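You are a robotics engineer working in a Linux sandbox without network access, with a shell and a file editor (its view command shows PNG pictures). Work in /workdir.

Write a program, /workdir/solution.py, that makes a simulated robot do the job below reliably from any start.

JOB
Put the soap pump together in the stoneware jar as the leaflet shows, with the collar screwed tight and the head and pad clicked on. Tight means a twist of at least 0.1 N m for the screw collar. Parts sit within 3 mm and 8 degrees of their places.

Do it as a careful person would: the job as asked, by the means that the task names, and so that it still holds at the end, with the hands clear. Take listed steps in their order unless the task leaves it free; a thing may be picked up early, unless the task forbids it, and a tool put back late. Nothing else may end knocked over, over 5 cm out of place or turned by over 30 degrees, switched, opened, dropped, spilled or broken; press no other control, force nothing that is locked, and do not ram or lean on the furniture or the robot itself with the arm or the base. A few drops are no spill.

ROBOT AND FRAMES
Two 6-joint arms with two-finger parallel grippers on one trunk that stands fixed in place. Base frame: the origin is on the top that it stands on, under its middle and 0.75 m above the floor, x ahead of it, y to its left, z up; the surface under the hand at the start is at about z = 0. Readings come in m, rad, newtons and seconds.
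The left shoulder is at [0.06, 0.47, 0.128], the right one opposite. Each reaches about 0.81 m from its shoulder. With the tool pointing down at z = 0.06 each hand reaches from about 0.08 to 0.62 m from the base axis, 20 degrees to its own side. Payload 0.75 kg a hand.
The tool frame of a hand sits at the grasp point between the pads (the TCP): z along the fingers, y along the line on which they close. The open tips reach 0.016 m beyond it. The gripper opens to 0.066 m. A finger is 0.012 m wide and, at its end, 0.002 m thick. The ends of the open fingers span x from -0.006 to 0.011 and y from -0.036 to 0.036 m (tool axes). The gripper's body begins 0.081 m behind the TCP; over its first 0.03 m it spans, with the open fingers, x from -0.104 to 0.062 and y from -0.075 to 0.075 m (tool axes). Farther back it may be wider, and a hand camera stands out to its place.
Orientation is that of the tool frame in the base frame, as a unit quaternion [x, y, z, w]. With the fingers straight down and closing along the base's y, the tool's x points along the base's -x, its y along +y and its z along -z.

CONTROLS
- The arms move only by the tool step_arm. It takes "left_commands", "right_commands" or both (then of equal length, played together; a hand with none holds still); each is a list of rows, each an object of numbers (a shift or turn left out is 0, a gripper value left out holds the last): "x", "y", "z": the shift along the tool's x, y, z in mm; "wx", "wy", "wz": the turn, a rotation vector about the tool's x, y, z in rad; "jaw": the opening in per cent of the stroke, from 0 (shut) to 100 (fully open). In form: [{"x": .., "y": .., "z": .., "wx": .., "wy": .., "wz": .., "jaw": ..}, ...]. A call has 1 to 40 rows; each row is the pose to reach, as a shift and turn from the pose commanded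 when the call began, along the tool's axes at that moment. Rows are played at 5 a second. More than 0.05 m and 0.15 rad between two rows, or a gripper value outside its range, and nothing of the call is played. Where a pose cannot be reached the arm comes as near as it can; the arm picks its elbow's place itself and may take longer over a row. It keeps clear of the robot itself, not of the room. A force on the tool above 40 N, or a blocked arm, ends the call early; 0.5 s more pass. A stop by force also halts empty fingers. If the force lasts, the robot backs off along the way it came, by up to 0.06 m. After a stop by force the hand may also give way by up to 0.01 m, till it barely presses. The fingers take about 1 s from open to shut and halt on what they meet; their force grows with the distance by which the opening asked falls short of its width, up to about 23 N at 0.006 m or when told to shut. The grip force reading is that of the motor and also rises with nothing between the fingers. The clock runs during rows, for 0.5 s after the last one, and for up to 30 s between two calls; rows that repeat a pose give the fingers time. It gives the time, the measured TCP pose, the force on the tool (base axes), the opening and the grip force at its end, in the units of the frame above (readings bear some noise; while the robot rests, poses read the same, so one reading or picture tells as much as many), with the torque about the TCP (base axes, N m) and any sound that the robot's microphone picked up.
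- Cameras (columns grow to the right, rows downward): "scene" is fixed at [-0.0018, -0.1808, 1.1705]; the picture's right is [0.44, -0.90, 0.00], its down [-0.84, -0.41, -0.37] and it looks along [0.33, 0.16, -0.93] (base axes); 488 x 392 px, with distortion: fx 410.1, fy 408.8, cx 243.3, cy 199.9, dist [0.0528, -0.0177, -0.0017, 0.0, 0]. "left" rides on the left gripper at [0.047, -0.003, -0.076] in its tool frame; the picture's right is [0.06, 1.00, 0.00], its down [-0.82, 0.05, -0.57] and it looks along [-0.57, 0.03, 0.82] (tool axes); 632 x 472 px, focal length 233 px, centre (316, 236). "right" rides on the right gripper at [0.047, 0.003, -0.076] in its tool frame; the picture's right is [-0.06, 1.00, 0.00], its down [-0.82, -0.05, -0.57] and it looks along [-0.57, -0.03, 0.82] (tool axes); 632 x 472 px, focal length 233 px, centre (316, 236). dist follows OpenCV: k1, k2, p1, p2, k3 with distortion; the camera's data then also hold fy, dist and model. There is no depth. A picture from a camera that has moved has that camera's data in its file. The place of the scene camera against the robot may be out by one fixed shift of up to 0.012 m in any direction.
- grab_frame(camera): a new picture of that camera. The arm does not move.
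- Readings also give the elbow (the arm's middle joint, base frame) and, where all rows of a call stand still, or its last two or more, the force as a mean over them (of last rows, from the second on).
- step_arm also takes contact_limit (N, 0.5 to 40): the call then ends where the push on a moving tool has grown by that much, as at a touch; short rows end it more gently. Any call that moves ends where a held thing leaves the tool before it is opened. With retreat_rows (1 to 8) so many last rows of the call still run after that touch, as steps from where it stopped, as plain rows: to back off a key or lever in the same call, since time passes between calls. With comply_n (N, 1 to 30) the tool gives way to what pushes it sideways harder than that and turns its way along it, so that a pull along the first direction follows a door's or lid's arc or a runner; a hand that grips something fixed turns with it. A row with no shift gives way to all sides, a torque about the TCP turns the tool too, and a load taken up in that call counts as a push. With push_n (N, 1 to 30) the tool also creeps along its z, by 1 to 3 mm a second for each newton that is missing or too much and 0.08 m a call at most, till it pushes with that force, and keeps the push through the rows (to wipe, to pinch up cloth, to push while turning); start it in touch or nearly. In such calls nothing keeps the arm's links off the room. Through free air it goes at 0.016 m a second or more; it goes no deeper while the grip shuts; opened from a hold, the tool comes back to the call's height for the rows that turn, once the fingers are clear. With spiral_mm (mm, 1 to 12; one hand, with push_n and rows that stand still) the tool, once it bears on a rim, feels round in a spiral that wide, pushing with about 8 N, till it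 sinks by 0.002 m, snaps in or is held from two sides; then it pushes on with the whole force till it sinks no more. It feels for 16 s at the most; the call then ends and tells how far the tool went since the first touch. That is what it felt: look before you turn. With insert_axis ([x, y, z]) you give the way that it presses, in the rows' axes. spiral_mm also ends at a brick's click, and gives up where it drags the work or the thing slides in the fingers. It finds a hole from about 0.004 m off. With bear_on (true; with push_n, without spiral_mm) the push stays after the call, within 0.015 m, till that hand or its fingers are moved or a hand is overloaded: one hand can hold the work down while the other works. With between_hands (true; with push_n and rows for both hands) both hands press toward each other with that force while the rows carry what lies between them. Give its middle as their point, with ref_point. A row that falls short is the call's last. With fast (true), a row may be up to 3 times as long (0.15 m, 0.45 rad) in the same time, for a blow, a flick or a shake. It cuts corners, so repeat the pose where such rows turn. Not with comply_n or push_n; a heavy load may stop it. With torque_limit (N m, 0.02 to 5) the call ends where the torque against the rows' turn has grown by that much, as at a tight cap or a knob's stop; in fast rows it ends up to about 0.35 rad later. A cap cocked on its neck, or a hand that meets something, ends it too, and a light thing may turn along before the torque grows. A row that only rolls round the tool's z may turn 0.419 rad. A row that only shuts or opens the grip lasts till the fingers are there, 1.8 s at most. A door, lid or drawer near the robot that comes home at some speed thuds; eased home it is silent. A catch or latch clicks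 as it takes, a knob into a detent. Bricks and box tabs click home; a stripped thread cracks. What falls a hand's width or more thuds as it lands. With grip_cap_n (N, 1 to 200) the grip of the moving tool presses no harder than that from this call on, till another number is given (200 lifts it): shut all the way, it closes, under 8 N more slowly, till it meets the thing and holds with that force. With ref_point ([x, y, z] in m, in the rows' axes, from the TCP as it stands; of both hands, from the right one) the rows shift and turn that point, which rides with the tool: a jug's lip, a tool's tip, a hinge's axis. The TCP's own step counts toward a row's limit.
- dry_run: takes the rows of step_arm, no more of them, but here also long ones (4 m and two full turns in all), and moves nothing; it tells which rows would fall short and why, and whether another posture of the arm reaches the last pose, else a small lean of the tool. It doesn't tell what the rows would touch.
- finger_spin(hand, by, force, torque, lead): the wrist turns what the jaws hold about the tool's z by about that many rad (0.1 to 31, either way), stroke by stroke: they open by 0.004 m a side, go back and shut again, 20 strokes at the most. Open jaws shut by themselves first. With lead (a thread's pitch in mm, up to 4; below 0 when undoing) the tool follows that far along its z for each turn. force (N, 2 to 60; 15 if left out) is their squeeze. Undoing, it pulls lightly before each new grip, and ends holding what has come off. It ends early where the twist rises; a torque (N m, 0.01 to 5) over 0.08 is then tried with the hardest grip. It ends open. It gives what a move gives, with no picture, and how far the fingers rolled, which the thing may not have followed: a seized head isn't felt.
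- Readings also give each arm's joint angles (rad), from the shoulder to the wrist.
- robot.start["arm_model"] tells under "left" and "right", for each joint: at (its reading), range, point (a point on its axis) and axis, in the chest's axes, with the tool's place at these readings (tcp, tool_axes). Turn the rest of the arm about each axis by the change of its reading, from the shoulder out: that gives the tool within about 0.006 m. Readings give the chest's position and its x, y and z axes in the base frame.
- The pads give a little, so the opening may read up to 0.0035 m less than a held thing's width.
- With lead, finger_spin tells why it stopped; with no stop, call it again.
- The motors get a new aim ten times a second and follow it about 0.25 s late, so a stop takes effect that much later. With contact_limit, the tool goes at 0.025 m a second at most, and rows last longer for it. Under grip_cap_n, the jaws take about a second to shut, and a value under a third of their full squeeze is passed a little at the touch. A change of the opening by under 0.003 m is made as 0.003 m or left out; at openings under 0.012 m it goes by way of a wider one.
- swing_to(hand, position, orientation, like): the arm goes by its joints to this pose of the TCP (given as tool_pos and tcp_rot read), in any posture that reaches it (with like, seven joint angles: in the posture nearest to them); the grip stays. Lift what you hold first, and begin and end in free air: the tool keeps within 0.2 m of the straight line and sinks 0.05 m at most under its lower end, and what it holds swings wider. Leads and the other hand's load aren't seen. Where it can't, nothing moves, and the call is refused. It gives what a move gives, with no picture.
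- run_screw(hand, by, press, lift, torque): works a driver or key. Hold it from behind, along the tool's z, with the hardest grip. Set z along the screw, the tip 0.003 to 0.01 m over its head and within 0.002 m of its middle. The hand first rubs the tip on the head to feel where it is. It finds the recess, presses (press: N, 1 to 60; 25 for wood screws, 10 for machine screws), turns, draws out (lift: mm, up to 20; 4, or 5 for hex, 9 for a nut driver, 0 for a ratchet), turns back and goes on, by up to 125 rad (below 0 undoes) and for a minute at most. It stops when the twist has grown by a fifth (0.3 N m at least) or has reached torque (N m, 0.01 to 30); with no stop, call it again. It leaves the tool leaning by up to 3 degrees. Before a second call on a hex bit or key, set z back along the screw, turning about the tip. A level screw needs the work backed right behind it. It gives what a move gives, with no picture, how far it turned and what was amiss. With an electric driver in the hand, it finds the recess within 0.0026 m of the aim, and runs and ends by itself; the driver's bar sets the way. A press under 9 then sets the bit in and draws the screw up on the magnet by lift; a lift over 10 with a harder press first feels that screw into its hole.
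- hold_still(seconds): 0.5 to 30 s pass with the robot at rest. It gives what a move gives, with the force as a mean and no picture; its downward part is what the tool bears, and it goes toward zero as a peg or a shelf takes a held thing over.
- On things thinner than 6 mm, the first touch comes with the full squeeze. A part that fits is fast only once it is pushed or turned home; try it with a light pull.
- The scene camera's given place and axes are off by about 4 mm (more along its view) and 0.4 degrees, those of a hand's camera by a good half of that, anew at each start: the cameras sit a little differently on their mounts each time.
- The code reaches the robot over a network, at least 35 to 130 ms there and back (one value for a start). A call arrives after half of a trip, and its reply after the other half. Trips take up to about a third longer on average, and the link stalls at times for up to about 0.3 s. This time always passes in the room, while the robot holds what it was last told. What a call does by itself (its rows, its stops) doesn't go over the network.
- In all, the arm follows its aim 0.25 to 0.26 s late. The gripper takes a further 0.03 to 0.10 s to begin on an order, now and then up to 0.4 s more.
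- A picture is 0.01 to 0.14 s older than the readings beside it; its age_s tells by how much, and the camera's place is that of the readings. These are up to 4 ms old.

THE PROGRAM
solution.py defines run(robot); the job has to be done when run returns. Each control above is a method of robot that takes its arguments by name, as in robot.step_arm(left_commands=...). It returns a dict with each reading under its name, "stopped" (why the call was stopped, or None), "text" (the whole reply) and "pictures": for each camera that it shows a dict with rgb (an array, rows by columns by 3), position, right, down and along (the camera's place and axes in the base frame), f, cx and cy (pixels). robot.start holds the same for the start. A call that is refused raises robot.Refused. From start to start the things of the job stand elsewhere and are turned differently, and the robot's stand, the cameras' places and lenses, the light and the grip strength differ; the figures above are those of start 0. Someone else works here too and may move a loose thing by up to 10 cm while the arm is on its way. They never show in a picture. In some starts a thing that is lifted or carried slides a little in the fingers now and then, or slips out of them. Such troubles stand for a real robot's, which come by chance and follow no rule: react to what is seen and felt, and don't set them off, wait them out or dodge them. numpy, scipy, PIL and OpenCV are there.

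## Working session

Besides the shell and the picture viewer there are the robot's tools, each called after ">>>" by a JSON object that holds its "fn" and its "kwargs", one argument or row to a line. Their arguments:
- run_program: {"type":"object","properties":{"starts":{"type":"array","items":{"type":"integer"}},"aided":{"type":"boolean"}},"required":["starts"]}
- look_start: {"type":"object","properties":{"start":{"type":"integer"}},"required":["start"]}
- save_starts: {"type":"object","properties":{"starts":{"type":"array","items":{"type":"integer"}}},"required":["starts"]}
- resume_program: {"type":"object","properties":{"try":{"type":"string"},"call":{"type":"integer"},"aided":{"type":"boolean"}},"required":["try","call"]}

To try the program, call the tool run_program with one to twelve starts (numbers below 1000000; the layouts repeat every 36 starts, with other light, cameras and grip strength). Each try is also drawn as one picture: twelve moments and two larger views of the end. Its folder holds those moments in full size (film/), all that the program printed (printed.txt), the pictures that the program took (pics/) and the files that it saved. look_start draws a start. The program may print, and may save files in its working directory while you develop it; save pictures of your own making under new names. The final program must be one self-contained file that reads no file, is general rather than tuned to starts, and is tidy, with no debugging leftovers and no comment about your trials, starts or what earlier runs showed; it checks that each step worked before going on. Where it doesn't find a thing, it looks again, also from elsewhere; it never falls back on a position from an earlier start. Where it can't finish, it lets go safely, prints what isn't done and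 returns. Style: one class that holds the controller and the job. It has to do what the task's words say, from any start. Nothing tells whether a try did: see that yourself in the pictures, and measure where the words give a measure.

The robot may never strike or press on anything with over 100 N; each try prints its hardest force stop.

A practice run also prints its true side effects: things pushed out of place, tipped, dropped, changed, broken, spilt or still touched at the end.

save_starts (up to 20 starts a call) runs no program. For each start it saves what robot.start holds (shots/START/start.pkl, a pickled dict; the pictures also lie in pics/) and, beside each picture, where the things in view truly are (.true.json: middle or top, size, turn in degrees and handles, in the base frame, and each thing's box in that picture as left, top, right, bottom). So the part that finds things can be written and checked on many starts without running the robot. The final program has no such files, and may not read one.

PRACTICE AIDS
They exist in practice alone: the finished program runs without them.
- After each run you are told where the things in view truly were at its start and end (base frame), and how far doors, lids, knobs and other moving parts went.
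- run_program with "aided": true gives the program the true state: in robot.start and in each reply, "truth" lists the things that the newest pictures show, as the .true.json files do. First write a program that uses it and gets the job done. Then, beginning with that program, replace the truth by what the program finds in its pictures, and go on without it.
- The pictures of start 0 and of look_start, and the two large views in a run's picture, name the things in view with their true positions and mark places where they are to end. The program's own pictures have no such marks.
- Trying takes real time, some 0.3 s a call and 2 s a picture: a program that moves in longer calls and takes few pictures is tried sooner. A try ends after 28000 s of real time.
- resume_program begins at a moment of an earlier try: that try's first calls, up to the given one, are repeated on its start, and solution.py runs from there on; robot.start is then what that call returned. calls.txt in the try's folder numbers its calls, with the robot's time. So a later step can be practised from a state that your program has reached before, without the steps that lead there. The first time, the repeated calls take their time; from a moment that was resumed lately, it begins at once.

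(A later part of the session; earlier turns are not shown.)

```bash
cd /workdir; ls; wc -l src/*.py
```

```text
fallback_030.py
final_candidate.py
pics
runs
shots
solution.py
src
src_026
src_031
src_old
start0
tools
view
   302 src/arm.py
   148 src/dev.py
    36 src/devlib.py
    85 src/exp.py
   308 src/find.py
   355 src/geom.py
   513 src/job.py
   107 src/parts.py
  1854 total
```

```bash
cd /workdir; cat src/job.py
```

```text
from find import *
class Job(Find):
#--
    # ------------------------------------------------------------ planning grasps

    def over_jar(self, height, yaw=0):
        return pose(self.jar.T[:3, 3] + UP * height) @ turned(yaw)

    def base_of(self, part):
        return self.parts.get(part.base, self.jar)

    def mouth_of(self, part):
        """The middle of the top of what the part goes into or onto."""
        return apply(self.base_of(part).T, UP * self.base_of(part).height)

    def reach_costs(self, tools):
        """How awkward each series of tool poses (along the first axis) is for the arm; infinite if out of reach."""
        q = self.joints_for(tools)
        comfort = np.where(np.ptp(q, axis=0).max(-1) < 1, self.comfort(q).min(0), -1)
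        cost = 4 * np.maximum(.15 - comfort, 0) + .2 * np.abs(q[0, ..., 3]) + .03 * np.abs(q[0] - self.q).sum(-1)
        return np.where(comfort > 0, cost + 40 * self.overhang(tools[-1]), np.inf)

    def placing_costs(self, part, hold, yaws):
        """For each yaw, how awkward it is to set the part on the jar in a given hold."""
        ends = [[pose(self.mouth_of(part) + UP * height) @ turned(yaw) @ hold for yaw in yaws] for height in (.014, -part.lead)]
        return self.reach_costs(np.array(ends))

    def building_costs(self, part):
        """For each style of hold, how awkward it is to build the part in with it."""
        if part.name == 'ball':
            return np.zeros(len(part.leans))
        tools = pose(self.mouth_of(part) - UP * max(part.lead - 6 * MM, .7 * part.lead)) @ part.holds[0]
        clear = (self.clearance(tools, part.width + .01, self.built(part)) > 0) & (np.abs(part.leans) < 1.6)
        by_lean = {lean: self.placing_costs(part, hold, angles(15)).min() for lean, hold in dict(zip(part.leans[clear], part.holds[0, clear])).items()}
        return np.array([by_lean[lean] + 1.5 * lean ** 2 + max(-lean, 0) if fits else np.inf for lean, fits in zip(part.leans, clear)])

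    def grasp_costs(self, part, T):
        """For each hold, how awkward it is to take or leave the part at pose T with it."""
        tools = T @ part.holds
        slant = np.pi - tilt(tools)
        costs, usable = np.full(slant.shape, np.inf), (slant < 1.05) & ~part.fouls
        tools, slant = tools[usable], slant[usable]
        cost = self.reach_costs(np.array([tools @ HOVER, raised(tools, .05), tools])) + slant ** 2
        things = self.known(part) + [variant(part, T)] * (not part.aside)
        reached = np.isfinite(cost)
        room = np.min([self.clearance(way, self.opening_for(part), things)
                       for way in (tools[reached], tools[reached] @ pose(-UP * .015), raised(tools[reached], .02))], 0)
        cost[reached] += np.where(room > -MM, np.maximum(2.5 * MM - room, 0) / (2 * MM), np.inf)
        costs[usable] = cost
        return costs + .3 * part.shallow

    @staticmethod
    def opening_for(part):
        return part.width + (9 if part.aside else 12) * MM

    def like_poses(self, part, T):
        """The poses that are the same as T for the part: the spring and the sleeve have no top."""
        flip = pose(UP * part.height) @ turned(np.pi, 0)
        return [T, T @ flip] if part.name in ('spring', 'sleeve') else [T]

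    def plan_grasp(self, part):
        """The hold in which to take the part; also where to set it down again, if that hold won't do for building."""
        building = self.building_costs(part)
        part.T, taking = min(((T, self.grasp_costs(part, T)) for T in self.like_poses(part, part.T)),
                             key=lambda option: ((option[1] + building).min(), tilt(option[0])))
        if np.isfinite((taking + building).min()):
            return part.holds.reshape(-1, 4, 4)[(taking + building).argmin()], None
        for spot in self.free_spots(part):
            plans = [self.plan_regrasp(part, taking, building, self.laid(part, turn, spot)) for turn in self.ways_to_rest(part)]
            cost, hold, rest = min(plans, key=lambda plan: plan[0])
            if np.isfinite(cost):
                return hold, rest
        raise RuntimeError('the %s cannot be grasped where it lies' % part.name)

    def plan_regrasp(self, part, taking, building, T):
        """Cost, first hold and the tool pose for letting go, if the part is set down at pose T to be grasped anew."""
        leaving = self.grasp_costs(part, T)
        both = taking + (leaving if part.keyed else leaving.min(0))
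        spin, style = np.unravel_index(both.argmin(), both.shape)
        rest = T @ part.holds[spin if part.keyed else leaving[:, style].argmin(), style]
        return both.min() + (leaving + building).min(), part.holds[spin, style], rest

    def ways_to_rest(self, part):
        """Turns in which the part may be set down: upright unless it is slender, on its side unless it is flat."""
        upright = [turned(spin) for spin in angles(90 if part.keyed else 360)] * (part.name not in ('tube', 'barrel', 'head'))
        lying = [turned(spin) @ turned(side, 0) for spin in angles(60) for side in (np.pi / 2, -np.pi / 2)[:1 + part.keyed]]
        return upright + lying * (part.name not in ('ball', 'seal', 'pad'))

    def free_spots(self, part):
        """Places on the board with room for setting the part down, the handiest first."""
        spots = apply(self.board.T, np.mgrid[-.1:.101:.01, -.16:.161:.01, .01:.011].reshape(3, -1).T)
        room = gap_to(self.known(part)[1:] + [Record(shape=BOARD[1:], T=self.board.T)], spots)
        value = (np.minimum(room, .045) + .3 * np.minimum(gap_to([self.jar], spots + UP * .03), .08)
                 - .1 * np.abs(np.linalg.norm(spots - self.pivots[1], axis=1) - .38))
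        return [spots.reshape(21, 33, 3)[index] for index in peaks(value.reshape(21, 33), 3, 4)]

    # ------------------------------------------------------------ taking and leaving

    def fetch(self, part):
        """Pick the part up in a hold in which it can be built in."""
        for _ in range(7):
            if part.T is None:
                self.locate(part)
            hold, rest = self.plan_grasp(part)
            planned = part.T @ hold
            self.jaw = self.opening_for(part) / FULL_OPENING * 100
            self.travel(planned @ HOVER)
            view = self.look()
            self.check_jar(view)
            if not self.confirm(part, view):
                part.since = self.looks - 1
                self.locate(part)
            elif (np.abs(offset(part.T @ hold, planned)) < np.repeat([3 * MM, .15], 3)).all():
                self.grasp(part, hold)
                if rest is None:
                    return
                self.set_down(rest)
        raise RuntimeError('the %s could not be picked up' % part.name)

    def grasp(self, part, hold):
        tool = part.T @ hold
        self.follow(self.line_to(tool @ pose(-UP * .015)))
        self.move(tool, 1.1 * MM, 1, 4)
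        self.set_jaw(0)
        part.since, part.on_jar, self.held = self.looks, False, part
        part.grip = inv(self.tool) @ part.T
        part.grip[1] = inv(hold)[1]
        u, _, v = np.linalg.svd(part.grip[:3, :3])
        part.grip[:3, :3] = u @ v
        if part.name == 'ball':
            part.grip = pose(apply(part.grip, part.middle)) @ TOOL_DOWN @ pose(-part.middle)
        if not self.holds(part):
            raise RuntimeError('the fingers missed the %s' % part.name)
        self.move(raised(self.tool, .05))

    def set_down(self, tool):
        self.travel(raised(tool, .03))
        self.move(raised(tool, MM), 1.5 * MM, 1, 3)
        self.let_go()

    def put_away(self):
        """Set the held part down on a free place of the board, in whichever way its hold allows."""
        part = self.held
        for spot in self.free_spots(part):
            tools = np.array([self.laid(part, turn @ turned(spin), spot) for turn in self.ways_to_rest(part)
                              for spin in angles(360 if part.keyed else 30)]) @ inv(part.grip)
            costs = self.reach_costs(np.array([raised(tools, .03), tools])) + (np.pi - tilt(tools)) ** 2
            costs[self.clearance(tools, self.opening_for(part)) < -MM] = np.inf
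            if np.isfinite(costs.min()):
                return self.set_down(tools[costs.argmin()])
        raise RuntimeError('there is no place for the %s' % part.name)

    def let_go(self):
        """Open the fingers and draw them back."""
        part, tool = self.held, self.tool
        part.T, part.since, self.held = tool @ part.grip, self.looks, None
        self.set_jaw(self.opening_for(part))
        self.withdraw(tool)

    def withdraw(self, tool):
        """Draw the fingers back along their length until they are well clear, as far as that is in reach."""
        ways = np.array([tool @ pose(-UP * back) for back in np.arange(.01, .081, .01)])
        path = self.joints_for(ways, self.q)
        reached = np.cumprod(self.comfort(path) > -.07).sum()
        beside = np.cumprod(self.clearance(ways, FULL_OPENING / 8) < .01).sum()
        if reached:
            self.follow(path[:min(reached, max(beside + 1, 2))])

    def fit_held(self, view):
        """Measure how the part sits in the fingers; it may have slid."""
        part, pinch = self.held, view.tool @ pose(TIP - UP * 4 * MM)
        turn = (part.name != 'ball') + 1e-4
        T, others = view.tool @ part.grip, self.built()
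        firm = spread_about(pinch, [.5 * MM, .25 * MM, .25 * MM, .005 * turn, .02 * turn, .02 * turn], T)
        loose = spread_about(pinch, [3 * MM, .7 * MM, 3 * MM, .02 * turn, .2 * turn, .1 * turn], T)
        guess = fit(variant(part, T), [view], firm, others, (4, 2), 2)
        slid = best_of(fit(variant(part, nudged(T, step)), [view], loose, others, spacing=2)
                       for step in self.random.multivariate_normal(np.zeros(6), loose, 12))
        part.grip = inv(view.tool) @ (slid if slid.score > guess.score + .08 else guess).T

    # ------------------------------------------------------------ setting parts on the jar

    def put_on(self, part):
        """Carry the held part to the jar, measure it and its base side by side, lead it in and let go."""
        yaws = self.front + angles(10, -180, 180)
        costs = self.placing_costs(part, inv(part.grip), yaws) + self.random.random(len(yaws)) * .3
        if part.keyed:
            costs += np.minimum(np.abs(yaws - self.front) * 8, 1.5)
        if np.isinf(costs.min()):
            raise RuntimeError('the %s cannot be built in as it is held' % part.name)
        turn, part.clicks = turned(yaws[costs.argmin()]), self.clicks
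        self.travel(self.beside_mouth(part, turn))
        view = self.look()
        self.check_jar(view)
        self.fit_held(view)
        base = self.base_of(part)
        if base is not self.jar:
            fit(base, [view], [.4 * MM] * 3 + [.02, .02, .02], self.built(base) + [variant(part, view.tool @ part.grip)], (5, 3, 2), 2)
        self.lead_in(part, turn)
        part.on_jar, part.pressed, part.turns, part.tight = True, 0, 0, False
        self.let_go()

    def beside_mouth(self, part, turn):
        """Tool pose that holds the part a little above and beside its base, where it hides the least of that."""
        mouth = self.mouth_of(part)
        rim = mouth + np.array([apply(turned(angle), np.array([8 * MM if part.base == 'piston' else .016, 0, 0])) for angle in angles(30)])
        places = np.array([pose(mouth + (far * np.cos(angle), far * np.sin(angle), .012)) @ turn
                           for far in (.015, .025, .035) for angle in angles(30)])
        tools, costs = places @ inv(part.grip), []
        for T, tool in zip(places, tools):
            eye, hand = apply(tool, MOUNT[:3, 3]), Record(shape=finger_shape(self.opening, 2), T=tool)
            hidden = np.isfinite(hits([variant(part, T), hand], eye, unit(rim - eye)))
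            costs.append(hidden.mean() + 10 * np.linalg.norm(T[:3, 3] - mouth))
        return tools[np.argmin(costs + 5 * (self.comfort(self.joints_for(tools)) < 0) + 5 * (self.clearance(tools, self.opening) < .005))]

    def lead_in(self, part, turn):
        """Lower the held part step by step; where it stands on a rim, lift it a little and try just beside.

        The tries spread most along the finger pads, as the picture shows the part's place least well that way."""
        mouth, hold = self.mouth_of(part), inv(part.grip)
        drift, across = (self.jar.T[:3, 3] - mouth) * (1, 1, 0), (turn @ hold)[:3, 1]

        def tool_at(depth, jams=0):
            beside = np.sqrt(jams) * MM * (1.1 * np.cos(2.4 * jams) * np.cross(across, UP) + .5 * np.sin(2.4 * jams) * across)
            return pose(mouth - UP * depth + drift * np.clip(depth / .04, 0, 1) + beside) @ turn @ hold

        depths = part.lead - np.arange(7) * MM
        room = self.clearance(np.array([tool_at(depth) for depth in depths]), self.opening_for(part), self.built())
        lead = depths[np.argmax(np.r_[room[:-1] > .5 * MM, True])]
        self.move(tool_at(-9 * MM))
        self.move(tool_at(-2.5 * MM), part.aim)
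        goal, jams = -MM, 0
        while jams < 8:
            goal = min(min(goal + 5 * MM, lead) if goal < lead else goal + 3 * MM, max(goal + MM, self.depth_of(part) + 6.5 * MM))
            self.follow(self.line_to(tool_at(goal, jams), 3 * MM), free=False)
            if goal - self.depth_of(part) > 5.5 * MM and part.force and not part.aside and self.depth_of(part) > MM:
                self.shove(part, lambda depth: tool_at(depth, jams), lead)
            if self.depth_of(part) > lead - 1.5 * MM:
                return
            if goal - self.depth_of(part) > 5.5 * MM:
                goal, jams = self.depth_of(part) - 2 * MM, jams + 1
                self.move(tool_at(goal, jams), .6 * MM, tries=2)
        self.move(tool_at(-.012))
        raise RuntimeError('the %s would not go in' % part.name)

    def depth_of(self, part):
        return (self.mouth_of(part) - (self.tool @ part.grip)[:3, 3])[2]

    def shove(self, part, tool_at, lead):
        """Push the held part gently on through a snug fit, making up for the give of the joints so that it stays in line."""
        for _ in range(25):
            aim = self.aim + self.joints_for(tool_at(self.depth_of(part) + 3.5 * MM), self.q) - self.q
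            if np.isnan(aim).any() or not self.send([(self.aim + aim) / 2, aim]) or self.push > 13 or self.depth_of(part) > lead - MM:
                break
        self.relax()

    def relax(self):
        """Stop pushing where the hand is."""
        self.send(self.spaced([self.q - self.lag.mean(0)]) + [self.q - self.lag.mean(0)])

    # ------------------------------------------------------------ pressing, screwing and turning

    def upright_tool(self, part, point, turn=0):
        """The handiest upright tool pose with its TCP at a point that can also turn so far.

        The fingers keep clear of a tab or spout, and close along the slope of a part that sits askew."""
        yaws = angles(15)
        if part.keyed or tilt(part.T) > .05:
            across = heading(part.T) if part.keyed else np.arctan2(part.T[0, 2], -part.T[1, 2])
            yaws = across + np.r_[-.3, 0, .3, np.pi - .3, np.pi, np.pi + .3]
        tools = np.array([[pose(point + UP * height) @ turned(yaw) @ TOOL_DOWN for yaw in yaws] for height in (.02, 0)])
        costs = self.reach_costs(tools) + .1 * self.random.random(len(yaws)) * (part.pressed > 0)
        costs[np.abs(np.nan_to_num(self.joints_for(tools[1]))[:, 5] + turn) > self.limits[5, 1] - .1] = np.inf
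        if np.isinf(costs.min()):
            raise RuntimeError('the %s is out of reach' % part.name)
        return tools[1, costs.argmin()]

    def bearing_down(self, start, force):
        """Aim at which the hand bears down with about a force, where it has got to on the vertical through joint angles start."""
        tool = self.chain(start).tool
        q = self.joints_for(raised(tool, (self.tool - tool)[2, 3]), start)
        jacobian = self.chain(q).jacobian
        way = np.clip(np.linalg.solve(jacobian, -np.eye(6)[2]), -1, 1)
        return q - self.lag.mean(0) - way * (self.lag[1] - self.lag[0]) / 2 - jacobian[2] * force / JOINT_STIFFNESS

    def press(self, part):
        """Press the part home with the finger tips, harder and harder until it clicks or sits."""
        opening, height = part.press
        tool = self.upright_tool(part, apply(part.T, UP * height)) @ pose(-TIP)
        seat = self.over_jar(part.seat + height)[2, 3] + (1.8 - 3 * part.pressed) * MM
        self.jaw = opening / FULL_OPENING * 100
        self.travel(raised(tool, part.height - height + .01))
        self.move(raised(tool, 2.5 * MM), MM)
        self.follow(path := self.line_to(tool), free=False)
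        for force in np.arange(3, 40, 3.5):
            aim = self.bearing_down(path[-1], force)
            going = self.send(list(np.linspace(self.aim, aim, 4)[1:]) + [aim] * 2)
            home = self.clicks > part.clicks if part.snaps else self.push > 12 and apply(self.tool, TIP)[2] < seat
            if home or not going or self.push > (part.force or 12) + 2 * min(part.pressed, 2):
                break
        part.T, part.pressed = raised(part.T, min((self.tool - tool)[2, 3], 0)), part.pressed + 1
        self.withdraw(raised(tool, (self.tool - tool)[2, 3]))

    def take_on_axis(self, part, tool):
        """Close the fingers on a part on the jar, with the wrist's roll axis along the part's."""
        self.move(tool, .7 * MM)
        self.set_jaw(0)
        if not self.holds(part):
            raise RuntimeError('the fingers missed the %s' % part.name)

    def rolled(self, aim, roll):
        """The aim with the wrist's last joint led to a roll."""
        return np.r_[aim[:5], roll - self.lag[int(roll > self.q[5]), 5]]

    def twist_at(self, aim):
        """Turn on to an aim; gives the torque that then acts against turning clockwise."""
        if not self.send(self.spaced([aim])):
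            raise RuntimeError('the wrist was stopped: %s' % self.reading['stopped'])
        return self.reading['left_ft_torque'][2]

    def around_collar(self, part, roll=None):
        """Joint angles at which the fingers stand around the collar; left free, the roll lets them set it upright."""
        q = self.joints_for(self.upright_tool(part, np.r_[self.jar.T[:2, 3], part.T[2, 3] + .014 + TIP[2]]))
        q[5] = roll or (WIDEST_ROLL - (WIDEST_ROLL - q[5]) % np.pi if tilt(part.T) > .05 else WIDEST_ROLL)
        return q

    def screw(self, part):
        """Turn the collar down stroke by stroke, seeing each time where the jar stands, until it is tight."""
        opening, q = self.opening_for(part) + 4 * MM, self.around_collar(part)
        self.jaw = opening / FULL_OPENING * 100
        self.travel(raised(self.chain(q + np.eye(6)[5] * .2).tool, .055))
        free = [self.twist_at(self.rolled(self.aim, roll)) for roll in self.q[5] - .1 * np.arange(1, 6)]
        for _ in range(5):
            self.follow(self.line_to(self.chain(q).tool) if abs(q[5] - self.q[5]) < 1 else [q])
            self.check_jar(self.look())
            q = self.around_collar(part, q[5])
            self.take_on_axis(part, self.chain(q).tool)
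            height, part.tight = self.tool[2, 3], self.stroke(q, free)
            part.T = self.over_jar(max((part.T - self.jar.T)[2, 3] + self.tool[2, 3] - height, part.seat))
            self.relax()
            self.set_jaw(opening)
            self.doubt_jar(2 * MM)
            if part.tight:
                break
            q = self.around_collar(part, WIDEST_ROLL)
        self.withdraw(self.tool)

    def stroke(self, start, free):
        """Turn on in small steps, bearing down so that the jar stays put; tells whether the twist rose well over the free ones."""
        roll, rises = self.q[5], 0
        while roll > .1 - WIDEST_ROLL - rises and rises < 2:
            roll -= .05 if rises else .2
            twist = self.twist_at(self.rolled(self.bearing_down(start, 5), roll))
            rises = rises + 1 if twist > np.median(free) + TIGHT_TWIST else 0
            free += [twist] * (not rises)
        return rises > 0

    def turn_to_front(self, part):
        """Take the sleeve or the head from above and turn it to the jar's front; the sleeve is taken low, clear of the head."""
        angle, opening = wrapped(self.front - heading(part.T)), self.opening_for(part)
        tool = self.upright_tool(part, apply(part.T, UP * ((-3 if part.name == 'sleeve' else 19) * MM + TIP[2])), angle)
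        top = max(apply(thing.T, UP * thing.height)[2] for thing in self.built())
        self.jaw = opening / FULL_OPENING * 100
        self.travel(raised(tool, top + .01 - apply(tool, TIP)[2]))
        self.take_on_axis(part, tool)
        start, aim = self.q[5], self.rolled(self.q - self.lag.mean(0), self.q[5] + angle)
        self.send(self.spaced([aim]) + [aim])
        part.T, part.turns = part.T @ turned(self.q[5] - start), part.turns + 1
        self.relax()
        self.set_jaw(opening)
        self.withdraw(self.tool)

    # ------------------------------------------------------------ checking

    def inspect(self, part):
        """Look at the part on the jar from two sides and note its pose; tells whether it is there."""
        if part.sunk:
            bore = self.look_into_barrel()
            shown = np.abs(bore - self.bore).max() > .15
            part.T, self.bore = self.over_jar(part.seat), bore if shown else self.bore
            return shown
        self.check_jar(first := self.look())
        views = [first, self.look_at(self.over_jar(part.seat + part.height)[:3, 3], .04, (.6, -.6))]
        self.check_jar(views[1])
        seat = pose(np.r_[self.base_of(part).T[:2, 3], self.over_jar(part.seat)[2, 3]]) @ turned(heading(part.T))
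        starts = [raised(seat, rise) for rise in np.linspace(0, np.clip((part.T - seat)[2, 3], 0, .06), 4)]
        lean = min(MM / part.height, .05)
        guess = best_of(self.match(part, T, views, (.5 * MM, .5 * MM, 2.5 * MM), (lean, lean, .1), (6, 3, 2), False) for T in starts)
        shown = guess.edges > .35 and guess.contrast > .12 and guess.edges + guess.contrast > .62
        part.T = guess.T if shown else part.T
        return shown

    def look_into_barrel(self):
        view = self.look_at(self.mouth_of(self.parts['tube']), .04, (0.,))
        self.check_jar(view)
        return self.bore_profile(view)

    def fell_off(self, part):
        """Tells whether the part, which is not seen on the jar, lies on the table."""
        placed, part.on_jar, part.since = part.T, False, self.looks - 2
        with suppress(RuntimeError):
            self.locate(part, 6)
            return True
        part.T, part.on_jar = placed, True
        return False

    def finish(self, part):
        """Do the next thing that the part needs after it is set on the jar; tells whether it needed nothing more."""
        rise = part.T[2, 3] - self.over_jar(part.seat)[2, 3]
        if part.snaps:
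            home = self.clicks > part.clicks or part.pressed > 1 and rise < 1.2 * MM
        else:
            home = rise < 2.5 * MM and (not part.force or part.pressed > (tilt(part.T) > .07))
        if part.keyed and not self.front_seen:
            self.find_front()
        elif part.keyed and abs(wrapped(self.front - heading(part.T))) > np.radians(3 + min(part.turns, 2)):
            self.turn_to_front(part)
        elif part.name == 'collar' and not (home and part.tight):
            self.screw(part)
        elif not home:
            self.press(part)
        else:
            return True
        return False

    # ------------------------------------------------------------ the job

    def begin(self):
        """Find the board and the jar, calibrate the arm by them, and find the parts."""
        scene = self.find_board(make_view(self.robot.start['pictures']['scene']))
        self.board, self.jar = Record(name='board', shape=BOARD, T=scene.board.T), Record(name='jar', shape=JAR, T=scene.jar.T, height=.118)
        self.given_mount = inv(self.chain(self.q, False).tool) @ make_view(self.robot.start['pictures']['left']).T
        self.swing(self.best_overview(0)[1])
        for _ in range(7):
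            with suppress(RuntimeError):
                self.survey()
        self.mount, self.jar.T = self.find_mount(self.views), scene.jar.T
        self.begin_calibration()
        for view in self.views:
            self.calibrate(view)
        self.white = self.board_colour(self.views[0])
        with suppress(RuntimeError):
            self.check_jar(self.views[-1])
        for part in sorted(self.parts.values(), key=lambda part: part.colour in ('black', 'steel')):
            with suppress(RuntimeError):
                self.locate(part, 4)

    def assemble(self, part):
        """Build one part in, going back as far as need be whenever something goes wrong; tells whether it was seen to be home."""
        for _ in range(8):
            try:
                if part.keyed and not self.front_seen:
                    self.find_front()
                if part.sunk and self.bore is None:
                    self.bore = self.look_into_barrel()
                if not part.on_jar and not self.held:
                    self.fetch(part)
                if self.held:
                    self.put_on(part)
                for _ in range(6):
                    seen = self.inspect(part) or self.inspect(part)
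                    if not seen and self.fell_off(part):
                        raise RuntimeError('the %s fell off' % part.name)
                    if self.finish(part):
                        return seen
                return False
            except (RuntimeError, ValueError, self.robot.Refused) as trouble:
                print('Trying again, as %s.' % trouble)
                with suppress(RuntimeError, ValueError, self.robot.Refused):
                    self.recover(part)
        raise RuntimeError('the %s could not be built in' % part.name)

    def recover(self, part):
        """Get clear after a step went wrong; a part that has left the fingers is sought on the jar first if it was near."""
        self.send([self.aim] * 4)
        if self.held and self.holds(part):
            self.follow(self.way_up(self.q, self.tool[2, 3] + .05))
            part.tries += 1
            if part.tries % 3 == 0:
                self.put_away()
            return
        lost, self.held = self.held, None
        if lost:
            part.T, part.since = self.tool @ part.grip, self.looks
        if self.opening < self.opening_for(part) and (lost or self.jaw == 0):
            self.set_jaw(max(self.opening + 8 * MM, self.opening_for(part)))
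        self.withdraw(self.tool)
        if lost:
            part.on_jar = np.linalg.norm((part.T - self.jar.T)[:2, 3]) < .04 and self.inspect(part)
            if not part.on_jar:
                self.locate(part)

    def leave(self):
        """Set down whatever is in the hand and lift the hand clear."""
        if self.held:
            with suppress(RuntimeError, ValueError):
                self.put_away()
        self.follow(self.way_up(self.q, .3))

    def run(self):
        """The sleeve and the head are gone over a second time, as turning the one may take the other along."""
        names = list(self.parts)
        done = dict.fromkeys(names, False)
        try:
            self.begin()
            for name in names[:-1] + names[-3:]:
                done[name] = self.assemble(self.parts[name])
        except (RuntimeError, ValueError, self.robot.Refused) as trouble:
            print('Giving up, as %s.' % trouble)
        with suppress(RuntimeError, ValueError, self.robot.Refused):
            self.leave()
        left = [name for name in names if not done[name]]
        print('Not done, or not seen to be home: %s.' % ', '.join(left) if left else 'The soap pump is put together.')
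```

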